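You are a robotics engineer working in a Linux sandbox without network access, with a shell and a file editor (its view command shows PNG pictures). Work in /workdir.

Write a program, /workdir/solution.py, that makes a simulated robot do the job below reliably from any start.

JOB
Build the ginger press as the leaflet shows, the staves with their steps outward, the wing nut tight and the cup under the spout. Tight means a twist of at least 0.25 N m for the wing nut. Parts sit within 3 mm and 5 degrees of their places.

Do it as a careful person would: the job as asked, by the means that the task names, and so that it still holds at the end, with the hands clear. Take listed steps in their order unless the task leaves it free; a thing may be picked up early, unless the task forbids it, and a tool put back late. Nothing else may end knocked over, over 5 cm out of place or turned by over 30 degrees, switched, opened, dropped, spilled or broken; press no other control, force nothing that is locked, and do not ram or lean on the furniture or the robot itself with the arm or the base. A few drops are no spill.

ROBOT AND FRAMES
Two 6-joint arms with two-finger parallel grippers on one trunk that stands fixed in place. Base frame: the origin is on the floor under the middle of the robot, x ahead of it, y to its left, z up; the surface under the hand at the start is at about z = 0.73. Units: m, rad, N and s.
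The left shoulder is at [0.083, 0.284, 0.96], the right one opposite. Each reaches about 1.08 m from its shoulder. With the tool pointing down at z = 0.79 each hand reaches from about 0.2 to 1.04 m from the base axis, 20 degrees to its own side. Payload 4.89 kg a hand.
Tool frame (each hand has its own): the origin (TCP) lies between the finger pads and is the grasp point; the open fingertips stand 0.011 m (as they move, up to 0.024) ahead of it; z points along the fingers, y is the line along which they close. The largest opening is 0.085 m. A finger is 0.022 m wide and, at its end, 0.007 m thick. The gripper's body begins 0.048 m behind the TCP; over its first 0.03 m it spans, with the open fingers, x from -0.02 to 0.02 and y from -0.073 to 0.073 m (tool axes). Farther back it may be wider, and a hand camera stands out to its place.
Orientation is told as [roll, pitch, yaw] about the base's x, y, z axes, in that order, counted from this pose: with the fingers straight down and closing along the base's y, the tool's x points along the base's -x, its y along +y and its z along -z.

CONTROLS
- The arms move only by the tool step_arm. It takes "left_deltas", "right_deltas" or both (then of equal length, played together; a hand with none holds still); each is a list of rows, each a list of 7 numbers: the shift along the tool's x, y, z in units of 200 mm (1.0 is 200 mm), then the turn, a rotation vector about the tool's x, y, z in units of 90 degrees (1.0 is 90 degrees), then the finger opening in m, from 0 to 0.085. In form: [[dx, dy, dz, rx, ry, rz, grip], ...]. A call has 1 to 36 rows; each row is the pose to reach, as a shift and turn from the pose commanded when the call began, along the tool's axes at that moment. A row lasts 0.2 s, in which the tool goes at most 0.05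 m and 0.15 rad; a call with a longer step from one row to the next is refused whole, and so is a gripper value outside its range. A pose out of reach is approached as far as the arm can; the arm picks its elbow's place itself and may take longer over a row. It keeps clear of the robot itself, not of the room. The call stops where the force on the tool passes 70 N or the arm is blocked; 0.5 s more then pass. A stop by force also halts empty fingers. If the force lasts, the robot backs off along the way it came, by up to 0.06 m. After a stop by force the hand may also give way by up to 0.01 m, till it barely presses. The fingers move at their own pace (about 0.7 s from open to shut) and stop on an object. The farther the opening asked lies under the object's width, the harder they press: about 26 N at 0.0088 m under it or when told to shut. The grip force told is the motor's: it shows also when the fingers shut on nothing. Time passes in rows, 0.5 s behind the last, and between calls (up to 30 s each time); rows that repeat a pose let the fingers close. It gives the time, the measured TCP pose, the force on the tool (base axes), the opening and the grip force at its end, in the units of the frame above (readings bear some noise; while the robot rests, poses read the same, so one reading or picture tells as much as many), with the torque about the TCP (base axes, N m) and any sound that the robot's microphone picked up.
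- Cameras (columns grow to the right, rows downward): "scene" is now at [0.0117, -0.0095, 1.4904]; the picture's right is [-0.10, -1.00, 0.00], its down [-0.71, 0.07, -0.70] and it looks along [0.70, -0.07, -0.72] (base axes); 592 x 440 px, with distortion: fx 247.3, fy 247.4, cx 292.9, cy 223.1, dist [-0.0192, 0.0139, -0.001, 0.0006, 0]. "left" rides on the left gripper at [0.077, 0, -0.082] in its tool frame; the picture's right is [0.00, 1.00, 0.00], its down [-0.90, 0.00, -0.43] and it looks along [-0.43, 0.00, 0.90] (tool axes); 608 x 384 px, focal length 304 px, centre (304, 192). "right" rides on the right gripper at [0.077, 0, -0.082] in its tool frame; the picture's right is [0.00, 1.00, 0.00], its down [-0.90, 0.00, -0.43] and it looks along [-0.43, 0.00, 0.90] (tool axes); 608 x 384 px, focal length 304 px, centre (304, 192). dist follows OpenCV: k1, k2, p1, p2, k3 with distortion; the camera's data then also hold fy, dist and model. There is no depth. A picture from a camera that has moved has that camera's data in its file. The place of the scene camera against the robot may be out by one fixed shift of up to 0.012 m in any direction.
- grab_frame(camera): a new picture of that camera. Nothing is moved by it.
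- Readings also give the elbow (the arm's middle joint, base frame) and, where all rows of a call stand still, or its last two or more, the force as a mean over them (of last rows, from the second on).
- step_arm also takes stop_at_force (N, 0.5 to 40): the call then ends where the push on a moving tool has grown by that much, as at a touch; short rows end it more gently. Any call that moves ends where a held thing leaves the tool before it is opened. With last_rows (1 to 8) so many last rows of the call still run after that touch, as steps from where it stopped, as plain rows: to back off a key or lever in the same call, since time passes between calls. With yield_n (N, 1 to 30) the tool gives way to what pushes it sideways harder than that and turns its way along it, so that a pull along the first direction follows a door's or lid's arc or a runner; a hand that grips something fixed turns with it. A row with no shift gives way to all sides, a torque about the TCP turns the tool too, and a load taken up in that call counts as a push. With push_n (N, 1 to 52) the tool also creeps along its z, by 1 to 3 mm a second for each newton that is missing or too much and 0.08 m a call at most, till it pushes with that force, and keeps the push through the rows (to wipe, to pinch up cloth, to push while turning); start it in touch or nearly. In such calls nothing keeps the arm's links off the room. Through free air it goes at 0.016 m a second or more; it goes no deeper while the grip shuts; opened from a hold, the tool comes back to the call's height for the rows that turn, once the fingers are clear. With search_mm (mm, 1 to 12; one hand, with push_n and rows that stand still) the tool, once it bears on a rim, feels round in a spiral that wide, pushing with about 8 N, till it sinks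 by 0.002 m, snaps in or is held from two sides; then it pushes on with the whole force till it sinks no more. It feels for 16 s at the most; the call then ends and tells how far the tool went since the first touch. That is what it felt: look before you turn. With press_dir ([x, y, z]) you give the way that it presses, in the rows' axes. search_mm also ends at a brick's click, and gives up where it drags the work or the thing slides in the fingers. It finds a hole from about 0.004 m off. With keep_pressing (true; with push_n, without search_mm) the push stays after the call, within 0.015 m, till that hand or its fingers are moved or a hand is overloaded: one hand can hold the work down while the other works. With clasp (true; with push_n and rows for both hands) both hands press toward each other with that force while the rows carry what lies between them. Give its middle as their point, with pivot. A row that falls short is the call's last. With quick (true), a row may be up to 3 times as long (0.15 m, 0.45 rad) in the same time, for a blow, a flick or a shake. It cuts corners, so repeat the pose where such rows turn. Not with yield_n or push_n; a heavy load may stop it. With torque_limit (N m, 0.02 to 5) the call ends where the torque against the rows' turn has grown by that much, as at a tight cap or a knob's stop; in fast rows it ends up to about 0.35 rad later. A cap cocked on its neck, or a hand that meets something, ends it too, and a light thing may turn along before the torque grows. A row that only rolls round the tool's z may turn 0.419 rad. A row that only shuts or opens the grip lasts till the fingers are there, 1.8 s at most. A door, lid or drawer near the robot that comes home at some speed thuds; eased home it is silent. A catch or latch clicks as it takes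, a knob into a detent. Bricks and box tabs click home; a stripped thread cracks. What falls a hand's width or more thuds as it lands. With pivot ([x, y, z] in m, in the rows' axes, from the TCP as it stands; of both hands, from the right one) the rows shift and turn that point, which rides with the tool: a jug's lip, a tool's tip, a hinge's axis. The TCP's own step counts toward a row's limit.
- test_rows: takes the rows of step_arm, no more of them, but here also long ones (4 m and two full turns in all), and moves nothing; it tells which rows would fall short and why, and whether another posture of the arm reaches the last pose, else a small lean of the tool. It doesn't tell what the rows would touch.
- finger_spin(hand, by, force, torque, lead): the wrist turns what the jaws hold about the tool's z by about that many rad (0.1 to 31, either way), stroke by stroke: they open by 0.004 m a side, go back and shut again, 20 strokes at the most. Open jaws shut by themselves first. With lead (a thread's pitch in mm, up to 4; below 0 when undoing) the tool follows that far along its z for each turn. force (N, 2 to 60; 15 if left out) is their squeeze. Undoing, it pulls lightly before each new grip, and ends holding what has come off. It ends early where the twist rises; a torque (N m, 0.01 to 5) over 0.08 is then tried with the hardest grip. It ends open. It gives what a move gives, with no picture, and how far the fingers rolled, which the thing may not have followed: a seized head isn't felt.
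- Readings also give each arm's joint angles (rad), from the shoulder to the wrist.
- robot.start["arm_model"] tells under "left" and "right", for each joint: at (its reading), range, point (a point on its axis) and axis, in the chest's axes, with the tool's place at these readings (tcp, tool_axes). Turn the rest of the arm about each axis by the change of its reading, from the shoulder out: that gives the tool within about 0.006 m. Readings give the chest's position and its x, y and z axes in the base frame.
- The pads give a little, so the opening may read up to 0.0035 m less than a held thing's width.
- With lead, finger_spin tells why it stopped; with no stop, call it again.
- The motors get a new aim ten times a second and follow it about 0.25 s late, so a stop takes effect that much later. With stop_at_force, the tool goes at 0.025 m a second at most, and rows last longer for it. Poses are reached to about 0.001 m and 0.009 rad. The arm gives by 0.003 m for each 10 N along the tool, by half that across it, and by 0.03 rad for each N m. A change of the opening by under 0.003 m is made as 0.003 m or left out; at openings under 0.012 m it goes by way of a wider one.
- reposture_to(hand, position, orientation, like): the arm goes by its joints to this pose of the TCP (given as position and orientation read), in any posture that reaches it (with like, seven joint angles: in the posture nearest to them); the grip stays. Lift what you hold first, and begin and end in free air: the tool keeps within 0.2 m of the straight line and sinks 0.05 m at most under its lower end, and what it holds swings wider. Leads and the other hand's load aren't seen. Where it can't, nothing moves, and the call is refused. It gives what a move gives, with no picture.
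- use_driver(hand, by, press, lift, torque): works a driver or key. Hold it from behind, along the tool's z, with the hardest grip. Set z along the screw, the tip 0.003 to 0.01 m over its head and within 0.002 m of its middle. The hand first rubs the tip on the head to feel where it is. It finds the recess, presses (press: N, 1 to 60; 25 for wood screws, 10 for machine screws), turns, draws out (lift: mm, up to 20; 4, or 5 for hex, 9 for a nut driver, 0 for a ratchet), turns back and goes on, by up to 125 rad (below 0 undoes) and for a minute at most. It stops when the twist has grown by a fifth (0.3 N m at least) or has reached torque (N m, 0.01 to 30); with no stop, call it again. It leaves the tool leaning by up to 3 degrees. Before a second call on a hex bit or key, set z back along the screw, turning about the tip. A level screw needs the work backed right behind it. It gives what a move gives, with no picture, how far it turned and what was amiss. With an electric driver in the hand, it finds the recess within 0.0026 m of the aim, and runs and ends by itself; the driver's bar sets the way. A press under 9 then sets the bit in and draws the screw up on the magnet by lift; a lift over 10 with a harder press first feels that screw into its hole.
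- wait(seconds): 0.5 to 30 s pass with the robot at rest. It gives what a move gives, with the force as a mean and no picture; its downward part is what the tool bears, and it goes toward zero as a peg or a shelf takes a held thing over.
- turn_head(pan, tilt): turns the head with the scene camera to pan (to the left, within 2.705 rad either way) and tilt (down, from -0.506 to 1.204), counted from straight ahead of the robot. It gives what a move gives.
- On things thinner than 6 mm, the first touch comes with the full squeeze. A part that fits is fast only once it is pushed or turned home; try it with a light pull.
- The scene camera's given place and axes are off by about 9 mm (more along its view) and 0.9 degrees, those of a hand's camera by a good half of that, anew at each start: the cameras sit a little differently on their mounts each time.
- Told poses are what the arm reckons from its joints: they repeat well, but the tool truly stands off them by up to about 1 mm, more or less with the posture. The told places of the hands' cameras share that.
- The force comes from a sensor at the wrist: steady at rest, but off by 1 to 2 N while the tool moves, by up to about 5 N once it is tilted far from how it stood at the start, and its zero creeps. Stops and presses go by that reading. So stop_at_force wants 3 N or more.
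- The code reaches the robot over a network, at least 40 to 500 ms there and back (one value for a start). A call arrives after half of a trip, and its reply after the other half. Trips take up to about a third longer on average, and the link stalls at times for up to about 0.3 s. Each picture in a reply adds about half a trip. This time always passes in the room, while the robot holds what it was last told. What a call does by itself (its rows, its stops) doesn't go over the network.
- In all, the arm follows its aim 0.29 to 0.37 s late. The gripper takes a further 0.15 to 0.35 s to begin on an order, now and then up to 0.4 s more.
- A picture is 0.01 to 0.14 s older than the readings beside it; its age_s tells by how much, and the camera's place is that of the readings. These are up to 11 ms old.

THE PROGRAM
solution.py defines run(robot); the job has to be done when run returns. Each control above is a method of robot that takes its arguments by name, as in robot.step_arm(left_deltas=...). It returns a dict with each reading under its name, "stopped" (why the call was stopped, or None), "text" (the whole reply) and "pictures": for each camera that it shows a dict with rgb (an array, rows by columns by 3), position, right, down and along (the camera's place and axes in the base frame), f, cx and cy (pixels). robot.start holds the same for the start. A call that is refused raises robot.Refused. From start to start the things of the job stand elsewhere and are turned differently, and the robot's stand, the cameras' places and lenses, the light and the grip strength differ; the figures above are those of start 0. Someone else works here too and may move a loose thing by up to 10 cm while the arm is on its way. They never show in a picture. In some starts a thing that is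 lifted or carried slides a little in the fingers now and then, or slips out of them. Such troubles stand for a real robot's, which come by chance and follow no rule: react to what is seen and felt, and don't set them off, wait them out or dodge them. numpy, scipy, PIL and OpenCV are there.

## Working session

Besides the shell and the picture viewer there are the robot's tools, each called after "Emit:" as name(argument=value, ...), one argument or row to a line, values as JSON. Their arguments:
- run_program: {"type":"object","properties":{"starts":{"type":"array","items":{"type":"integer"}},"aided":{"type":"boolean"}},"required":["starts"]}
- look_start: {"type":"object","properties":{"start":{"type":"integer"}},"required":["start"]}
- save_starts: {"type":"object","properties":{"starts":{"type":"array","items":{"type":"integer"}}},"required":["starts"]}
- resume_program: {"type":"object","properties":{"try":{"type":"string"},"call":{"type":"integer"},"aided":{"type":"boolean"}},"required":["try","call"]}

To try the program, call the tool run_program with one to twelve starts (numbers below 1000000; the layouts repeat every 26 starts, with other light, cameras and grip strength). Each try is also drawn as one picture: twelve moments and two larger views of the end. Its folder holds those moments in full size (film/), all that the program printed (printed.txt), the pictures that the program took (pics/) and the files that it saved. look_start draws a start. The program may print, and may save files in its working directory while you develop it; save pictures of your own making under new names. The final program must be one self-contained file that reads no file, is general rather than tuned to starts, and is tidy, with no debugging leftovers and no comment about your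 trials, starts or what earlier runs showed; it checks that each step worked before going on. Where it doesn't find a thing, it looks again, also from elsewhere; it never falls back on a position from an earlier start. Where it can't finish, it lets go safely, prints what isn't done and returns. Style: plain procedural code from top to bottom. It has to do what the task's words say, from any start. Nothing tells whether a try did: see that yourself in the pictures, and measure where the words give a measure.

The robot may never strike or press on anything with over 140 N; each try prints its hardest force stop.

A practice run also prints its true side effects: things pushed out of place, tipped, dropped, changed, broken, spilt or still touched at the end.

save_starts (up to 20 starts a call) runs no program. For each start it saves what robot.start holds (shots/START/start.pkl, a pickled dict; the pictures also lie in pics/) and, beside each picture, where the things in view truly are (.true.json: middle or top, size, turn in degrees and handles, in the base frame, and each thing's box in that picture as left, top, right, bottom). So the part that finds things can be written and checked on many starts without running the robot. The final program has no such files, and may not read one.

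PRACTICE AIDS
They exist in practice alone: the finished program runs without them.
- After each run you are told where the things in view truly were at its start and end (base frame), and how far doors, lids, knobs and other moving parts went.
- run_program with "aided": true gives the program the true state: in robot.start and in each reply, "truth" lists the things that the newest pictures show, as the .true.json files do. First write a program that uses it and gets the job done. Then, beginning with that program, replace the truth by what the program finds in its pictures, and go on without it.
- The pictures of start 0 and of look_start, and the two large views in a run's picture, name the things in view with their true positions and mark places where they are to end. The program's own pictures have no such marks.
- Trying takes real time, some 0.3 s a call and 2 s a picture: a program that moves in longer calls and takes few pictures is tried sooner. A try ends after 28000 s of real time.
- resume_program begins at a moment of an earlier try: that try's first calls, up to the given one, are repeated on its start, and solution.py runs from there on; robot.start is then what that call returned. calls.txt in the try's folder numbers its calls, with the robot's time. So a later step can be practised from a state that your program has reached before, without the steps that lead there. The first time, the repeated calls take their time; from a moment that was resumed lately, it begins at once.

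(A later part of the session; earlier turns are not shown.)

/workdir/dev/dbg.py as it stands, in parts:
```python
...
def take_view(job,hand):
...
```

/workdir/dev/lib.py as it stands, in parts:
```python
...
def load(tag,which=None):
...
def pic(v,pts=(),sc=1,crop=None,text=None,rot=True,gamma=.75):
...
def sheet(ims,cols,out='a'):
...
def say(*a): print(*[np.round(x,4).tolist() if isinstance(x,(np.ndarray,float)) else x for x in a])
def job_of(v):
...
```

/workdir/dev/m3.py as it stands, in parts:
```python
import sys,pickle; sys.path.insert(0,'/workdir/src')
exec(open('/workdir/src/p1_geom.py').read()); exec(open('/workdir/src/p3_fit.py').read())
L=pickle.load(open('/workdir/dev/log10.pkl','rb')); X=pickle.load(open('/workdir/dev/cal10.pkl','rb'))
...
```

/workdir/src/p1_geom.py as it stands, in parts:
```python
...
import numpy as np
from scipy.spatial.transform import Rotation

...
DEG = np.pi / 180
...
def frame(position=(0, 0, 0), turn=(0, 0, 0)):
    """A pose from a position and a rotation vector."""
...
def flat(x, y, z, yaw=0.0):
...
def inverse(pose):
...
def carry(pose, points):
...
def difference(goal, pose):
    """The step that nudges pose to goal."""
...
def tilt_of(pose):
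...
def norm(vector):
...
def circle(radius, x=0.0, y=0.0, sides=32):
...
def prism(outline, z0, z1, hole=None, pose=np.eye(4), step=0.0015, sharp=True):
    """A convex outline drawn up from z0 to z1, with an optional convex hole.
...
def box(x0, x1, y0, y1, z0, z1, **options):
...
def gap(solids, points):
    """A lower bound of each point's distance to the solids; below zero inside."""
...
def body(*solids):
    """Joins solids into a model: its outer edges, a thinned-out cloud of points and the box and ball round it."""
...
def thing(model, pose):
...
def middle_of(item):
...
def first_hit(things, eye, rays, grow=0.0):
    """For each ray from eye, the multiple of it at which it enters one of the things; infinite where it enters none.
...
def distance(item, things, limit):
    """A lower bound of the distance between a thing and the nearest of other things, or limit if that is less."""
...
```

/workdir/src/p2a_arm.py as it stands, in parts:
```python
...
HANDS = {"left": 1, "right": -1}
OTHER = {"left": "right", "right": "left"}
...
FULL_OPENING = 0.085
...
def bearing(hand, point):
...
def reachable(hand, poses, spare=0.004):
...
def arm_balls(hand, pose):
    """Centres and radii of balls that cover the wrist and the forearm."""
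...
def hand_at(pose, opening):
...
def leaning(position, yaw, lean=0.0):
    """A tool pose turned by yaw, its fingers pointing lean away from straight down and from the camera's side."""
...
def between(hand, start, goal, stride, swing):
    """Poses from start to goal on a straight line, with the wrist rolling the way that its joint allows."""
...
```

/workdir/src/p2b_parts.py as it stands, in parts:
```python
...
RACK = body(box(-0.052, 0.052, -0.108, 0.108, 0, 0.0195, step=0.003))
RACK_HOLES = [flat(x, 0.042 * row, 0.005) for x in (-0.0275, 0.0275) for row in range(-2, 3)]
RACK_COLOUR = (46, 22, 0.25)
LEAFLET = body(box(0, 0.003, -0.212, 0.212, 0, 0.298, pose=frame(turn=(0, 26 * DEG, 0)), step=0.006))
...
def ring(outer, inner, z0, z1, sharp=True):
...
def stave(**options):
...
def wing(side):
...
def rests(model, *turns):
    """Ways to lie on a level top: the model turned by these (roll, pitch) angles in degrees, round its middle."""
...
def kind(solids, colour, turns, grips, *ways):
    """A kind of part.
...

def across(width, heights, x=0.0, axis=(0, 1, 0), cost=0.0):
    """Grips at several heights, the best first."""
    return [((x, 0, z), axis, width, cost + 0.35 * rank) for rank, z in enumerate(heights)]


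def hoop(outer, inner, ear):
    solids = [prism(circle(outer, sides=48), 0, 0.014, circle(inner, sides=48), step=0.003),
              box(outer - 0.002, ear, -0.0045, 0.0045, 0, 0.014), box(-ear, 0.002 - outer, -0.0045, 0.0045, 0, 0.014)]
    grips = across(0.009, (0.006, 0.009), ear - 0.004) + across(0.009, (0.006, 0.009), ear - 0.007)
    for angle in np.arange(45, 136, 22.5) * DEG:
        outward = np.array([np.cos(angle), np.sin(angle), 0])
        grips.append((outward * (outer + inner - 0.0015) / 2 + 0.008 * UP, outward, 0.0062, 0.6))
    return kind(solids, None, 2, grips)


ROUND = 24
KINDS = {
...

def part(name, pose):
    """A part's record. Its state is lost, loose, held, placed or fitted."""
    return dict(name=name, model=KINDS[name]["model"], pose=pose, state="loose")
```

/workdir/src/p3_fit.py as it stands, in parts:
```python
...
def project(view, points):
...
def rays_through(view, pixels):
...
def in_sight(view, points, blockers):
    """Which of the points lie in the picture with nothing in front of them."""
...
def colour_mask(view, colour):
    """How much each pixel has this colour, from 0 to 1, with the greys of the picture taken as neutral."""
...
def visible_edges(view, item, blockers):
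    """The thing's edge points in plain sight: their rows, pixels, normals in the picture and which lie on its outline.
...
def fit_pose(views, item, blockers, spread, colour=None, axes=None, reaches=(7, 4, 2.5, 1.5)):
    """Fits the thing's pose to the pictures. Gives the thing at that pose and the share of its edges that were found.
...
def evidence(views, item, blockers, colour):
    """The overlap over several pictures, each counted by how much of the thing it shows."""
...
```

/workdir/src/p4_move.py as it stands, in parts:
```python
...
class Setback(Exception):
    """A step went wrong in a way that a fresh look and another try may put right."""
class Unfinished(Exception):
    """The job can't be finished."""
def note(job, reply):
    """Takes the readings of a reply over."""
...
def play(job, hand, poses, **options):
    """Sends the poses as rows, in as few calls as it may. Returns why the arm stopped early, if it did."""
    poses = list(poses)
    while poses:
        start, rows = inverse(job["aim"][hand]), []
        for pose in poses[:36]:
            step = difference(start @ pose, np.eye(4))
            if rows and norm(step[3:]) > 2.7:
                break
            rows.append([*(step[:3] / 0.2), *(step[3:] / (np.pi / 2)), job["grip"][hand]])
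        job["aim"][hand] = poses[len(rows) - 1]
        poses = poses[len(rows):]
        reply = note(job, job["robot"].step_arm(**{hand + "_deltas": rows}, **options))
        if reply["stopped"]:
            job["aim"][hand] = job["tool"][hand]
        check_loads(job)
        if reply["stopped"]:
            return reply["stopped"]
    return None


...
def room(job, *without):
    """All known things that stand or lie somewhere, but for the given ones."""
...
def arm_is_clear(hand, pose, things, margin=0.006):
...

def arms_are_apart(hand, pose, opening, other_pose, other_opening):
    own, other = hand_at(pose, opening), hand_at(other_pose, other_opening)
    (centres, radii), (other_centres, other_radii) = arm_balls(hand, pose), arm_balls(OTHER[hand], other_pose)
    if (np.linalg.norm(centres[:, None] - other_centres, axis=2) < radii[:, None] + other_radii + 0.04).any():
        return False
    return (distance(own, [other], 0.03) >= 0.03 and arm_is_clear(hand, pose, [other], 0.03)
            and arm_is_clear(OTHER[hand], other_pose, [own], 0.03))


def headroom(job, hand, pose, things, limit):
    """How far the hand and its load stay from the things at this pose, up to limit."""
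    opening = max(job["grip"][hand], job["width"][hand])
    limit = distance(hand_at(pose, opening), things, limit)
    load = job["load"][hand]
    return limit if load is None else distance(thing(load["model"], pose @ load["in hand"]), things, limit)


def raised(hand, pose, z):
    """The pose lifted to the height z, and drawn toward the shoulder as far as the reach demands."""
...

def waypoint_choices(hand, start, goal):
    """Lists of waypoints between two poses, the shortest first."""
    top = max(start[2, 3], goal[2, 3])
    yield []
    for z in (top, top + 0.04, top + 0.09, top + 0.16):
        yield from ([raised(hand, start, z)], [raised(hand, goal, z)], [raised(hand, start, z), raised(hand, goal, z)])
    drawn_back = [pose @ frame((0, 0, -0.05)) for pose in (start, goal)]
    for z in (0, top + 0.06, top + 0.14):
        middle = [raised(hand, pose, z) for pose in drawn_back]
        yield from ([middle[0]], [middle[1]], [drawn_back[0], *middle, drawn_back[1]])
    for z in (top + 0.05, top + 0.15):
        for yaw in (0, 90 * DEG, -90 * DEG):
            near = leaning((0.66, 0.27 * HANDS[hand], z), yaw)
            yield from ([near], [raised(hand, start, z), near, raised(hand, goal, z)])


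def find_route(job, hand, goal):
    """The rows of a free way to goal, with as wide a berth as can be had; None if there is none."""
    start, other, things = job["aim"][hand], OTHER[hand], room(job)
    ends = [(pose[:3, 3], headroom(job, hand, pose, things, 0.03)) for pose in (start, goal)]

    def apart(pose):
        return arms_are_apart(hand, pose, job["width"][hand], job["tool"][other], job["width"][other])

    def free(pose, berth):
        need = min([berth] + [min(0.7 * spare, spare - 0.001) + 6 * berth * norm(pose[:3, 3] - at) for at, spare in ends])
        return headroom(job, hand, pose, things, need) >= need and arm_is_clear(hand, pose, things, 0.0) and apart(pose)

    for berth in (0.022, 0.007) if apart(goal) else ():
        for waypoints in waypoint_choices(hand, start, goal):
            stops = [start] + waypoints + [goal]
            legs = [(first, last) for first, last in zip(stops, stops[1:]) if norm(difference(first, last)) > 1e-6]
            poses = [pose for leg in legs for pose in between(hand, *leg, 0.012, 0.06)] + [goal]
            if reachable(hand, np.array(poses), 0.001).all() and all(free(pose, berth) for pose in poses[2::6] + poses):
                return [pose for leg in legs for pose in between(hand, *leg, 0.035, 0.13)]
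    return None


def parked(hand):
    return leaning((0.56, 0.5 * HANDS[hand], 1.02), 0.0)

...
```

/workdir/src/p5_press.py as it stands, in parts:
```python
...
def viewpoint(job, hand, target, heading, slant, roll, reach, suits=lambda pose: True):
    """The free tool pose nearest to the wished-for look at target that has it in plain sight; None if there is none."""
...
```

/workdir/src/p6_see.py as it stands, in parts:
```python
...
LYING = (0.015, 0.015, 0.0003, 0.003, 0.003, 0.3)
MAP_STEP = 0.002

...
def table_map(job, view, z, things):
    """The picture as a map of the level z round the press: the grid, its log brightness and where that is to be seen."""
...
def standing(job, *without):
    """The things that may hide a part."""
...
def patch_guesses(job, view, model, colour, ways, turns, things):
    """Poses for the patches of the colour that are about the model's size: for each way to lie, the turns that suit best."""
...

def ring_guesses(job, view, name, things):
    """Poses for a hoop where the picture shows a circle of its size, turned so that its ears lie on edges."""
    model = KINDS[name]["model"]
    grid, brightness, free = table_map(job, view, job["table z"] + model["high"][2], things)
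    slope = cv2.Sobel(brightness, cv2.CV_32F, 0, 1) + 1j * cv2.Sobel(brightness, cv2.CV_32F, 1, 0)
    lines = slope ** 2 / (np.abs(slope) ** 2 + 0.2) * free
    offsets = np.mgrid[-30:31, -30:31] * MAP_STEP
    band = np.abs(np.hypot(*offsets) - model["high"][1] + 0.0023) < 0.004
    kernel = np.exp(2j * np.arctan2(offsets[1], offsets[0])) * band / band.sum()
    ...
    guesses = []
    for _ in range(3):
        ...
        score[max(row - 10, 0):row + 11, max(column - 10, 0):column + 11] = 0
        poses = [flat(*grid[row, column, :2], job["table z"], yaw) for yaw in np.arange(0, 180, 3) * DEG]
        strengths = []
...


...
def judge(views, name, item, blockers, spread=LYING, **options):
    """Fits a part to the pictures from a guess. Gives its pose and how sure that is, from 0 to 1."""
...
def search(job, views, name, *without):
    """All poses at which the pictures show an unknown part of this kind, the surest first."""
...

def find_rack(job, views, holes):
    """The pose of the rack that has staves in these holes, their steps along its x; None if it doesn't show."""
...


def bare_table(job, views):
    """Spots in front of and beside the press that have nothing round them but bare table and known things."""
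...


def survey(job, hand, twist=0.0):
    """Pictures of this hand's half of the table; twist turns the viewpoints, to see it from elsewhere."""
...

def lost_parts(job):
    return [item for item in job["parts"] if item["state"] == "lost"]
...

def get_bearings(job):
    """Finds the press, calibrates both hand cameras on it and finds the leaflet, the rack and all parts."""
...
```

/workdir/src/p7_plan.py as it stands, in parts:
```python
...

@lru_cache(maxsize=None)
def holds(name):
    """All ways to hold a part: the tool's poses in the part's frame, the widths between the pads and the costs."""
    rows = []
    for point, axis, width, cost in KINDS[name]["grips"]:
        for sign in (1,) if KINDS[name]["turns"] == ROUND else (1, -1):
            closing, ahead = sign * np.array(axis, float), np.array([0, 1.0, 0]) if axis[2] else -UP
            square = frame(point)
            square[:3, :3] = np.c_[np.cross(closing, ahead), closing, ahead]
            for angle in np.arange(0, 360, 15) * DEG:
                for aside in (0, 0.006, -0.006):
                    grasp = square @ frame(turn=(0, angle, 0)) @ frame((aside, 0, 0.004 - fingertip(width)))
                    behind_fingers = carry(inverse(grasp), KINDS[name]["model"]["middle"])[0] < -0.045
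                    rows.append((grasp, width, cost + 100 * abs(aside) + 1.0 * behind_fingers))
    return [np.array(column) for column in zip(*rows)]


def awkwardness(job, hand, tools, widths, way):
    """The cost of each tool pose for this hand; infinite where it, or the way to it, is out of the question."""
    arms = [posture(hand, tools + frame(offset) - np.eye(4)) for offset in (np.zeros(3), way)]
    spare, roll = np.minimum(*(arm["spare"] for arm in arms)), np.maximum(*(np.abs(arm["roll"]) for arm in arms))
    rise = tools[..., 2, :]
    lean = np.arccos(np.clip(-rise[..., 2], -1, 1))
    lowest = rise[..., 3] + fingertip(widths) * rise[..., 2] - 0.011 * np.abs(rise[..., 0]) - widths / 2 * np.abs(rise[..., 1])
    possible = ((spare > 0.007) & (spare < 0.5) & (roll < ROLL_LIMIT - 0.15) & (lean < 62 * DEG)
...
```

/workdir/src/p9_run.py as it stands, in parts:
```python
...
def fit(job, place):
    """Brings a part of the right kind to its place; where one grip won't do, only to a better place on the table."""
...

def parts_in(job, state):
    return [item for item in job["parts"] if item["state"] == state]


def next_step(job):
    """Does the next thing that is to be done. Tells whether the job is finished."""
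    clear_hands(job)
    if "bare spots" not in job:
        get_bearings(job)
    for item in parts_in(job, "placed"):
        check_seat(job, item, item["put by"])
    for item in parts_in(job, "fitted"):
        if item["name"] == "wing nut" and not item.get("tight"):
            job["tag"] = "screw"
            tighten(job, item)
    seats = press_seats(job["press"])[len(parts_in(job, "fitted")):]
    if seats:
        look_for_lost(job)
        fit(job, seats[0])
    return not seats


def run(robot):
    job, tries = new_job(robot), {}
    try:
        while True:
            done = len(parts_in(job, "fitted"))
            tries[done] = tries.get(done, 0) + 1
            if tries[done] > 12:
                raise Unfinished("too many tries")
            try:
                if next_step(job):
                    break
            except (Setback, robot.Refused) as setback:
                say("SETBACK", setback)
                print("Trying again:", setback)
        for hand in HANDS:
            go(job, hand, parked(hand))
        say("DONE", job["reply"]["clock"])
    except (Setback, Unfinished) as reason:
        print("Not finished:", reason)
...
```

View /workdir/view/b.png

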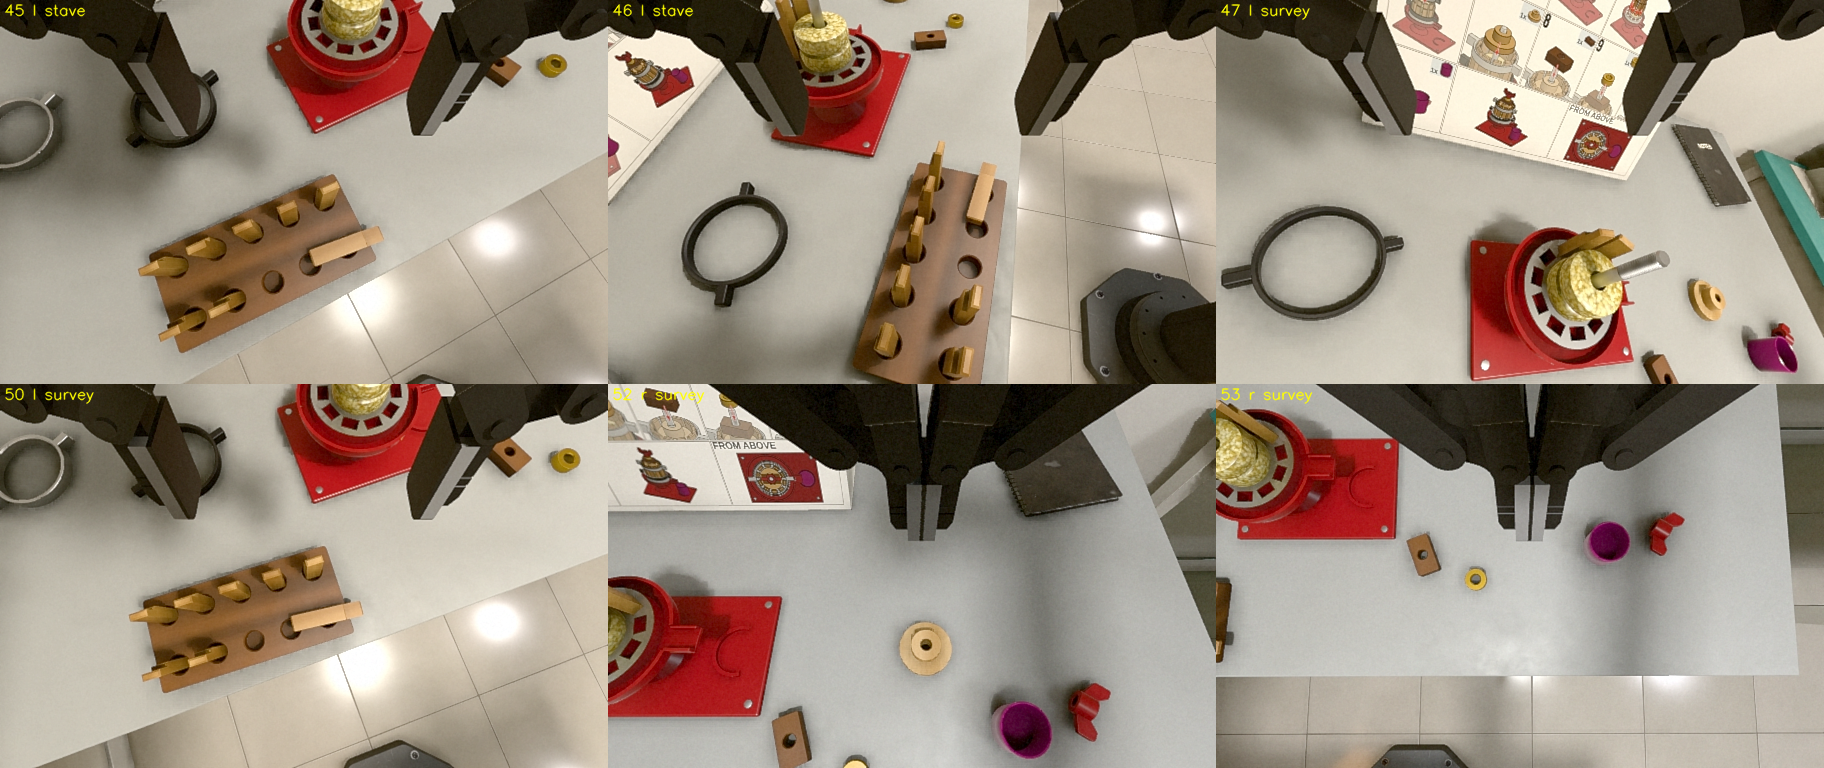

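```bash
cd /workdir && cp -r src dev/src_017 && python - <<'E'
def sub(path, old, new):
    s=open(path).read(); assert s.count(old)==1,(path,old,s.count(old)); open(path,'w').write(s.replace(old,new))
def cut(path, first, last, new):
    s=open(path).read(); a=s.index(first); b=s.index(last,a) if last else len(s); open(path,'w').write(s[:a]+new+s[b:])

sub('src/p1_geom.py','from scipy.spatial.transform import Rotation','from scipy import ndimage\nfrom scipy.spatial.transform import Rotation')

# ---- parts
cut('src/p2b_parts.py','def across(','def hoop(','''def across(width, heights, x=0.0, y=0.0, axis=(0, 1, 0), cost=0.0):
    """Grips at several heights, the best first."""
    return [((x, y, z), axis, width, cost + 0.35 * rank) for rank, z in enumerate(heights)]


def off_centre(width, z, axis, offsets, cost):
    """Grips beside the part's axis, with which leaning fingers stay clear of the table when it lies on its side."""
    return [((offset * axis[1], offset * axis[0], z), axis, width, cost + 150 * abs(offset)) for offset in offsets]


''')
cut('src/p2b_parts.py','ROUND = 24','def part(','''ROUND, ALONG_X = 24, (1, 0, 0)
STAVE_HEAD = (0.066, 0.069, 0.072, 0.075)
KINDS = {
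    "puck": kind([ring(0.0262, 0.008, 0, 0.0198, False), ring(0.028, 0.009, 0.0022, 0.0176, False)], (75, 11, 0.2), ROUND,
                 across(0.0575, (0.008, 0.011)) + across(0.0575, (0.014,), cost=1.8), (90, 0)),
    "stave": kind(stave(), (58, 11, 0.3), 1,
                  across(0.0165, STAVE_HEAD, -0.0022) + across(0.0066, STAVE_HEAD, -0.0022, axis=ALONG_X)
                  + off_centre(0.0165, 0.042, (0, 1, 0), (0, 0.003, -0.003), 1.5)
                  + off_centre(0.011, 0.042, ALONG_X, (0, 0.003, -0.003), 1.5), (90, 0), (-90, 0), (0, 90), (0, -90)),
    "wide hoop": hoop(0.0503, 0.0457, 0.067),
    "narrow hoop": hoop(0.0456, 0.0409, 0.062),
    "plate": kind([ring(0.0304, 0.0064, 0, 0.011), ring(0.017, 0.0064, 0.011, 0.0275)], (56, 12, 0.25), ROUND,
                  across(0.034, (0.019, 0.022, 0.0245)) + across(0.0608, (0.0055, 0.008), cost=0.5), (180, 0), (129, 0)),
    "block": kind([box(-0.025, 0.025, -0.014, 0.014, 0, 0.016, hole=circle(0.0065, sides=16))], (38, 14, 0.22), 2,
                  across(0.028, (0.007, 0.01, 0.012)) + across(0.05, (0.007, 0.01, 0.012), axis=ALONG_X, cost=0.3),
                  (90, 0), (0, 90)),
    "washer": kind([ring(0.014, 0.0066, 0, 0.011)], (67, 14, 0.3), ROUND, across(0.028, (0.0055, 0.007, 0.0085)), (90, 0)),
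    "wing nut": kind([ring(0.012, 0.006, 0, 0.02), wing(1), wing(-1)], (2, 14, 0.45), 2,
                     across(0.024, (0.012, 0.015)) + across(0.0574, (0.019, 0.023), axis=ALONG_X, cost=0.2)
                     + off_centre(0.0574, 0.016, ALONG_X, (0.003, -0.003), 0.4)
                     + [((0, 0, 0.011), (0, 0, 1), 0.022, 1.5)], (90, 0), (180, 0)),
    "cup": kind([ring(0.024, 0.0215, 0.003, 0.044), prism(circle(0.024), 0, 0.003)], (-29, 16, 0.2), ROUND,
                across(0.048, (0.026, 0.033)), (90, 0), (180, 0)),
}


''')
open('src/p2b_parts.py','a').write('''

@lru_cache(maxsize=None)
def filling(name):
    """Points spread through the part, counted from its middle."""
    model = KINDS[name]["model"]
    points = np.random.default_rng(0).uniform(model["low"], model["high"], (4000, 3))
    return points[gap(model["solids"], points) < 0][:250] - model["middle"]


@lru_cache(maxsize=None)
def lookalikes(name):
    """The different quarter turns about its middle after which the part fills much the same space."""
    model, swaps = KINDS[name]["model"], [np.eye(4)]

    def share(swap):
        return np.mean(gap(model["solids"], carry(swap, filling(name) + model["middle"])) < 0.0005)

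    for turn in Rotation.create_group("O").as_rotvec():
        swap = frame(model["middle"], turn) @ frame(-model["middle"])
        if share(swap) > 0.45 and all(share(inverse(other) @ swap) < 0.98 for other in swaps):
            swaps.append(swap)
    return swaps
''')

# ---- moving
sub('src/p4_move.py','''        job["aim"][hand] = poses[len(rows) - 1]
        poses = poses[len(rows):]
        reply = note(job, job["robot"].step_arm(**{hand + "_deltas": rows}, **options))
''','''        reply = job["robot"].step_arm(**{hand + "_deltas": rows}, **options)
        job["aim"][hand], poses = poses[len(rows) - 1], poses[len(rows):]
        note(job, reply)
''')
cut('src/p4_move.py','def arms_are_apart','def headroom','''def arms_are_apart(hand, pose, opening, other_pose, other_opening, margin=0.03):
    own, other = hand_at(pose, opening), hand_at(other_pose, other_opening)
    (centres, radii), (other_centres, other_radii) = arm_balls(hand, pose), arm_balls(OTHER[hand], other_pose)
    if (np.linalg.norm(centres[:, None] - other_centres, axis=2) < radii[:, None] + other_radii + margin + 0.01).any():
        return False
    return (distance(own, [other], margin) >= margin and arm_is_clear(hand, pose, [other], margin)
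            and arm_is_clear(OTHER[hand], other_pose, [own], margin))


''')
cut('src/p4_move.py','def waypoint_choices',None,'''def waypoint_choices(hand, start, goal):
    """Lists of waypoints between two poses, the shortest first."""
    top = max(start[2, 3], goal[2, 3])
    yield []
    yield [raised(hand, start, start[2, 3] + 0.055)]
    for z in (top, top + 0.04, top + 0.09, top + 0.16):
        yield from ([raised(hand, start, z)], [raised(hand, goal, z)], [raised(hand, start, z), raised(hand, goal, z)])
    drawn_back = [pose @ frame((0, 0, -0.05)) for pose in (start, goal)]
    for z in (0, top + 0.06, top + 0.14):
        middle = [raised(hand, pose, z) for pose in drawn_back]
        yield from ([middle[0]], [middle[1]], [drawn_back[0], *middle, drawn_back[1]])
    for z in (top + 0.05, top + 0.15):
        for x, y, yaw in ((0.66, 0.27, 0), (0.66, 0.27, 90), (0.66, 0.27, -90), (0.8, 0.48, 0), (0.55, 0.0, 0)):
            near = leaning((x, y * HANDS[hand], z), yaw * DEG)
            yield from ([near], [raised(hand, start, z), near, raised(hand, goal, z)])


def find_route(job, hand, goal):
    """The rows of a free way to goal, with as wide a berth as can be had; None if there is none."""
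    start, other, things = job["aim"][hand], OTHER[hand], room(job)
    ends = [(pose[:3, 3], headroom(job, hand, pose, things, 0.03)) for pose in (start, goal)]

    def apart(pose, berth):
        return arms_are_apart(hand, pose, job["width"][hand], job["tool"][other], job["width"][other], berth + 0.008)

    def free(pose, berth):
        need = min([berth] + [min(0.7 * spare, spare - 0.001) + 6 * berth * norm(pose[:3, 3] - at) for at, spare in ends])
        return (headroom(job, hand, pose, things, need) >= need and arm_is_clear(hand, pose, things, 0.0)
                and apart(pose, berth))

    for berth in (0.022, 0.007):
        for waypoints in waypoint_choices(hand, start, goal) if apart(goal, berth) else ():
            stops = [start] + waypoints + [goal]
            legs = [(first, last) for first, last in zip(stops, stops[1:]) if norm(difference(first, last)) > 1e-6]
            poses = [pose for leg in legs for pose in between(hand, *leg, 0.012, 0.06)] + [goal]
            if reachable(hand, np.array(poses), 0.001).all() and all(free(pose, berth) for pose in poses[2::6] + poses):
                return [pose for leg in legs for pose in between(hand, *leg, 0.035, 0.13)]
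    return None


def parked(hand):
    return leaning((0.56, 0.5 * HANDS[hand], 1.02), 0.0)


def try_going(job, hand, goal):
    """Takes the hand to goal through free air. Tells whether there was a way."""
    rows = find_route(job, hand, goal)
    stopped = rows and play(job, hand, rows)
    if stopped:
        raise Setback(stopped)
    return rows is not None


def go(job, hand, goal):
    """Takes the hand to goal through free air, after parking the other hand, or both, if need be."""
    for to_park in ([], [OTHER[hand]], [hand, OTHER[hand]]):
        for side in to_park:
            try_going(job, side, parked(side))
        if try_going(job, hand, goal):
            return
    raise Setback("no free way for the %s hand" % hand)


def make_room(job, hand, poses):
    """Parks the other hand if it is near any of these poses of this hand."""
    other = OTHER[hand]
    if not all(arms_are_apart(hand, pose, FULL_OPENING, job["tool"][other], job["width"][other], 0.035) for pose in poses):
        go(job, other, parked(other))
''')

# ---- seeing
cut('src/p6_see.py','def find_rack','def bare_table','''def rack_with(holes):
    """The model of the rack with staves in these holes, their steps along its x."""
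    return body(*RACK["solids"], *[solid for hole in holes for solid in stave(pose=RACK_HOLES[hole], step=0.003)])


def beside_rack(job):
    return [item for item in standing(job) if item["model"] is not RACK and "hole" not in item]


def set_rack(job, pose):
    job["fixtures"]["rack"] = thing(RACK, pose)
    for item in job["parts"]:
        if "hole" in item:
            item.update(pose=pose @ RACK_HOLES[item["hole"]], state="loose")


def find_rack(job, views, holes):
    """The pose of the rack that has staves in these holes; None if it doesn't show."""
    model, things, found = rack_with(holes), beside_rack(job), []
    for view in views:
        for item in patch_guesses(job, view, model, RACK_COLOUR, rests(model, (0, 0)), 2, things)[:2]:
            item = fit_pose([view], item, things, LYING, RACK_COLOUR, reaches=(24, 12, 6))[0]
            showing = [other for other in views if in_sight(other, middle_of(item)[None], things)[0] or other is view]
            found.append((evidence(showing, item, things, RACK_COLOUR), item, showing))
    if not found:
        return None
    _, item, showing = max(found, key=lambda entry: entry[0])
    item = fit_pose(showing, item, things, LYING, RACK_COLOUR)[0]
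    if evidence(showing, item, things, RACK_COLOUR) < 0.7:
        return None
    fits = [fit_pose(showing, thing(model, item["pose"] @ flat(0, 0, 0, yaw)), things, LYING, reaches=(2.5, 1.5))
            for yaw in (0, np.pi)]
    return max(fits, key=lambda fit: fit[1])[0]["pose"]


def votes(view, colour, things, points):
    """For each point: 1 where the picture shows the colour and no known thing explains it, -1 where it shows another."""
    mask, eye = colour_mask(view, colour)[1::2, 1::2], view["camera"][:3, 3]
    rays = rays_through(view, np.mgrid[1:2 * mask.shape[0]:2, 1:2 * mask.shape[1]:2].reshape(2, -1).T[:, ::-1])
    depths = np.array([first_hit([item], eye, rays, 0.0015) for item in things])
    hues, explained = view["hue"][1::2, 1::2].ravel(), np.zeros(len(rays))
    for number, item in enumerate(things):
        own = (depths.argmin(0) == number) & np.isfinite(depths[number])
        if own.any():
            usual = np.clip(2 - np.abs(hues[own] - np.median(hues[own])) / 4, 0, 1)
            explained[own] = 1 if item["model"] is LEAFLET else usual
    depth = np.minimum(np.minimum(depths.min(0), first_hit(view["hands"], eye, rays, 0.003)), 9)
    layers = np.dstack([mask * (2 - explained.reshape(mask.shape)) - 1, depth.reshape(mask.shape)])
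    cells = np.floor(project(view, points) / 2).astype(int)
    inside = np.all((cells >= 0) & (cells < mask.shape[::-1]), axis=1)
    vote, depth = layers[cells[:, 1] * inside, cells[:, 0] * inside].T
    return vote * inside * ((points - eye) @ view["camera"][:3, 2] < depth)


def carved_guesses(job, views, name, things, spot):
    """Poses in which the part would fill the lumps of its colour that the pictures agree on round the spot."""
    model, step, random = KINDS[name]["model"], 0.003, np.random.default_rng(0)
    corner = np.array([spot[0] - 0.18, spot[1] - 0.18, job["table z"] + 0.001])
    cells = np.mgrid[0:120, 0:120, 0:60]
    space = sum(votes(view, KINDS[name]["colour"], things, corner + step * cells.reshape(3, -1).T) for view in views)
    space = space.reshape(cells.shape[1:])
    lumps, count = ndimage.label(ndimage.gaussian_filter(space, 0.7) > max(1.3, 0.4 * len(views)))
    sizes, guesses = ndimage.sum(space, lumps, np.arange(1, count + 1)), []
    for lump in [k + 1 for k in np.argsort(-sizes)[:4] if sizes[k] > 60]:
        turns = Rotation.random(1500, random)
        middles = np.tile(cells[:, lumps == lump].mean(1), (1500, 1))
        for spread in (0.2, 0.12, 0.07, 0.04, 0.0):
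            points = middles[:, None] + filling(name) @ turns.as_matrix().transpose(0, 2, 1) / step
            scores = ndimage.map_coordinates(space, points.reshape(-1, 3).T, order=1, cval=-2).reshape(len(middles), -1)
            best = np.repeat(np.argsort(-scores.mean(1))[:20], 30)
            turns = Rotation.from_rotvec(random.normal(0, spread, (600, 3))) * turns[best]
            middles = middles[best] + random.normal(0, 8 * spread, (600, 3))
        guesses.append(frame(corner + step * middles[0], turns[0].as_rotvec()) @ frame(-model["middle"]))
    return guesses


def identify(job, views, item, guesses):
    """The best fit of the part, lying in any way, near one of the guessed poses: its pose and how sure that is."""
    things, fits = standing(job, item), []
    for guess in guesses:
        for swap in lookalikes(item["name"]):
            pose, sureness = judge(views, item["name"], dict(item, pose=guess @ swap), things, FALLEN)
            if abs(distance(thing(item["model"], pose), room(job, item), 0.005)) < 0.004:
                fits.append((pose, sureness))
    say("    identify", item["name"], sorted([round(fit[1], 2) for fit in fits])[::-1][:5])
    return max(fits, key=lambda fit: fit[1], default=(None, 0.0))


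def search_round(job, views, item, spot):
    """Looks in pictures from several sides for a part that has fallen on or against something near the spot."""
    things = standing(job, item)
    if KINDS[item["name"]]["colour"] is None:
        guesses = [guess["pose"] for view in views for rise in (0, 0.012, 0.025)
                   for guess in ring_guesses(job, view, item["name"], things, rise)]
    else:
        guesses = carved_guesses(job, views, item["name"], things, spot)
    pose, sureness = identify(job, views, item, guesses)
    if sureness > 0.5:
        item.update(pose=pose, state="loose")


''')
sub('src/p6_see.py','''def ring_guesses(job, view, name, things):
    """Poses for a hoop where the picture shows a circle of its size, turned so that its ears lie on edges."""
    model = KINDS[name]["model"]
    grid, brightness, free = table_map(job, view, job["table z"] + model["high"][2], things)''','''def ring_guesses(job, view, name, things, rise=0.0):
    """Poses for a hoop where the picture shows a circle of its size, turned so that its ears lie on edges."""
    model, z = KINDS[name]["model"], job["table z"] + rise
    grid, brightness, free = table_map(job, view, z + model["high"][2], things)''')
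sub('src/p6_see.py','poses = [flat(*grid[row, column, :2], job["table z"], yaw)','poses = [flat(*grid[row, column, :2], z, yaw)')
sub('src/p6_see.py','MAP_STEP = 0.002','FALLEN = (0.005, 0.005, 0.005, 0.15, 0.15, 0.15)\nMAP_STEP = 0.002')
cut('src/p6_see.py','def lost_parts','def get_bearings','''def parts_in(job, state):
    return [item for item in job["parts"] if item["state"] == state]


def take_stock(job, views):
    """Checks the loose parts against new pictures, and looks on the table in them for the lost ones."""
    if any("hole" in item for item in parts_in(job, "lost")):
        rack = find_rack(job, views, [item["hole"] for item in job["parts"] if "hole" in item])
        if rack is not None:
            set_rack(job, rack)
    for item in parts_in(job, "loose"):
        things, points = standing(job, item), carry(item["pose"], item["model"]["points"])
        showing = [view for view in views if "hole" not in item and in_sight(view, points, things).mean() > 0.8]
        if showing and judge(showing, item["name"], item, things)[1] < 0.35:
            item["state"] = "lost"
    for name in KINDS:
        missing = [item for item in parts_in(job, "lost") if item["name"] == name and "hole" not in item]
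        for item, pose in zip(missing, search(job, views, name) if missing else ()):
            item.update(pose=pose, state="loose")


def look_at(job, spot, turn, slant, reach):
    """A picture of the spot, from the nearer hand if it can, turned aside from its bearing; none if neither can."""
    for hand in sorted(HANDS, key=lambda side: -spot[1] * HANDS[side]):
        job["grip"][hand] = FULL_OPENING
        pose = viewpoint(job, hand, spot, bearing(hand, spot) + turn * DEG, slant * DEG, 0.0, reach)
        if pose is not None:
            go(job, hand, pose)
            return [take_view(job, hand)]
    return []


def look_round(job, item, spot):
    """Looks for a lost part round the spot, from more and more sides."""
    spot, views = np.array([*spot[:2], job["table z"] + 0.02]), []
    for turn, slant in ((0, 15), (-60, 35), (60, 35), (0, 45), (-110, 30), (110, 30)):
        if item["state"] == "lost":
            views += look_at(job, spot, turn, slant, 0.32)
            take_stock(job, views[-2:])
        if item["state"] == "lost" and "hole" not in item and len(views) >= 3:
            search_round(job, views, item, spot)


def inspect(job, item):
    """Looks closely at a part from both sides, to tell which way round it lies."""
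    views = [view for turn in (-55, 0, 55) for view in look_at(job, middle_of(item), turn, 45, 0.19)]
    pose, sureness = identify(job, views, item, [item["pose"]])
    say("  inspected", item["name"], round(sureness, 2), pose is not None and (middle_of(dict(item, pose=pose)).round(4).tolist(), pose[2, :3].round(2).tolist()))
    if sureness > 0.45:
        item["pose"] = pose


def look_for_lost(job):
    """Looks for the lost parts: first round where they were last, then over the whole table and from other sides."""
    missing = [item for item in parts_in(job, "lost") if item["pose"] is not None]
    for item in missing:
        look_round(job, item, middle_of(item))
    for twist in (0, 40 * DEG, -40 * DEG):
        for hand in HANDS:
            if parts_in(job, "lost"):
                job["grip"][hand] = FULL_OPENING
                take_stock(job, survey(job, hand, twist))
    for item in parts_in(job, "lost"):
        for aside in (0, 0.2, -0.2):
            look_round(job, item, job["press"][:3, 3] + (-0.08, aside, 0))
    if parts_in(job, "lost"):
        raise Unfinished("not found: " + ", ".join(sorted({item["name"] for item in parts_in(job, "lost")})))
    for item in missing:
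        if "hole" not in item and (item["name"] == "stave" or tilt_of(item["pose"]) > 0.1):
            inspect(job, item)


''')
sub('src/p9_run.py','''def parts_in(job, state):
    return [item for item in job["parts"] if item["state"] == state]


''','')
E
cat > dev/t17.py <<'E'
exec(open('/workdir/dev/lib.py').read())
print({k:len(lookalikes(k)) for k in KINDS})
ims=[]
for tag,ns in (('017_start6',[45,46,50]),('017_start6',[45,46,50,58,66]),('017_start6',[49,58,66])):
    vs=load(tag,ns); job=job_of(vs[0]); it=[p for p in job['parts'] if p['state']=='lost'][0]
    t=time.time(); search_round(job,vs,it,middle_of(it)); print(it['state'],middle_of(it).round(4),it['pose'][:3,:3].round(2).tolist(),time.time()-t)
    for v in vs[-3:]:
        c=project(v,middle_of(it)[None])[0]; ims.append(pic(v,[visible_edges(v,it,standing(job,it))[1]],sc=3,crop=(*c,130,110)))
sheet(ims,3)
E
python dev/t17.py
```

```text
{'puck': 1, 'stave': 8, 'wide hoop': 2, 'narrow hoop': 2, 'plate': 6, 'block': 3, 'washer': 1, 'wing nut': 3, 'cup': 2}
    identify stave []
lost [0.7498 0.0659 1.0134] [[0.91, 0.41, 0.0], [-0.41, 0.91, -0.0], [-0.0, 0.0, 1.0]] 1.4030332565307617
    identify stave []
lost [0.7498 0.0659 1.0134] [[0.91, 0.41, 0.0], [-0.41, 0.91, -0.0], [-0.0, 0.0, 1.0]] 2.1804614067077637
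    identify stave []
lost [0.7498 0.0659 1.0134] [[0.91, 0.41, 0.0], [-0.41, 0.91, -0.0], [-0.0, 0.0, 1.0]] 1.2898454666137695
```

View /workdir/view/a.png

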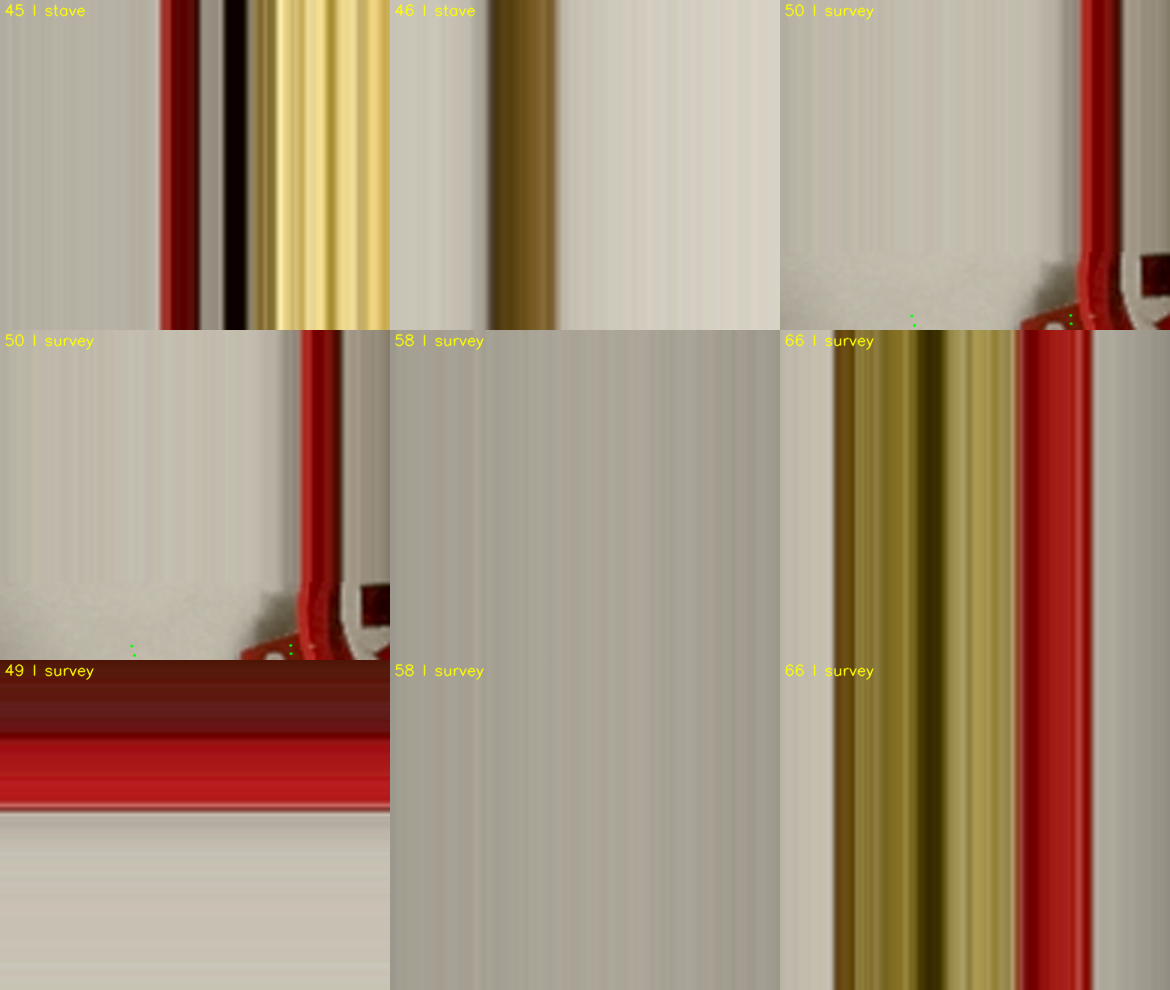

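```bash
cd /workdir && wc -l src/*.py
```

```text
  199 src/p1_geom.py
  120 src/p2a_arm.py
  127 src/p2b_parts.py
  173 src/p3_fit.py
  196 src/p4_move.py
  187 src/p5_press.py
  359 src/p6_see.py
  202 src/p7_plan.py
  222 src/p8a_handle.py
  101 src/p8b_nut.py
   85 src/p9_run.py
 1971 total
```

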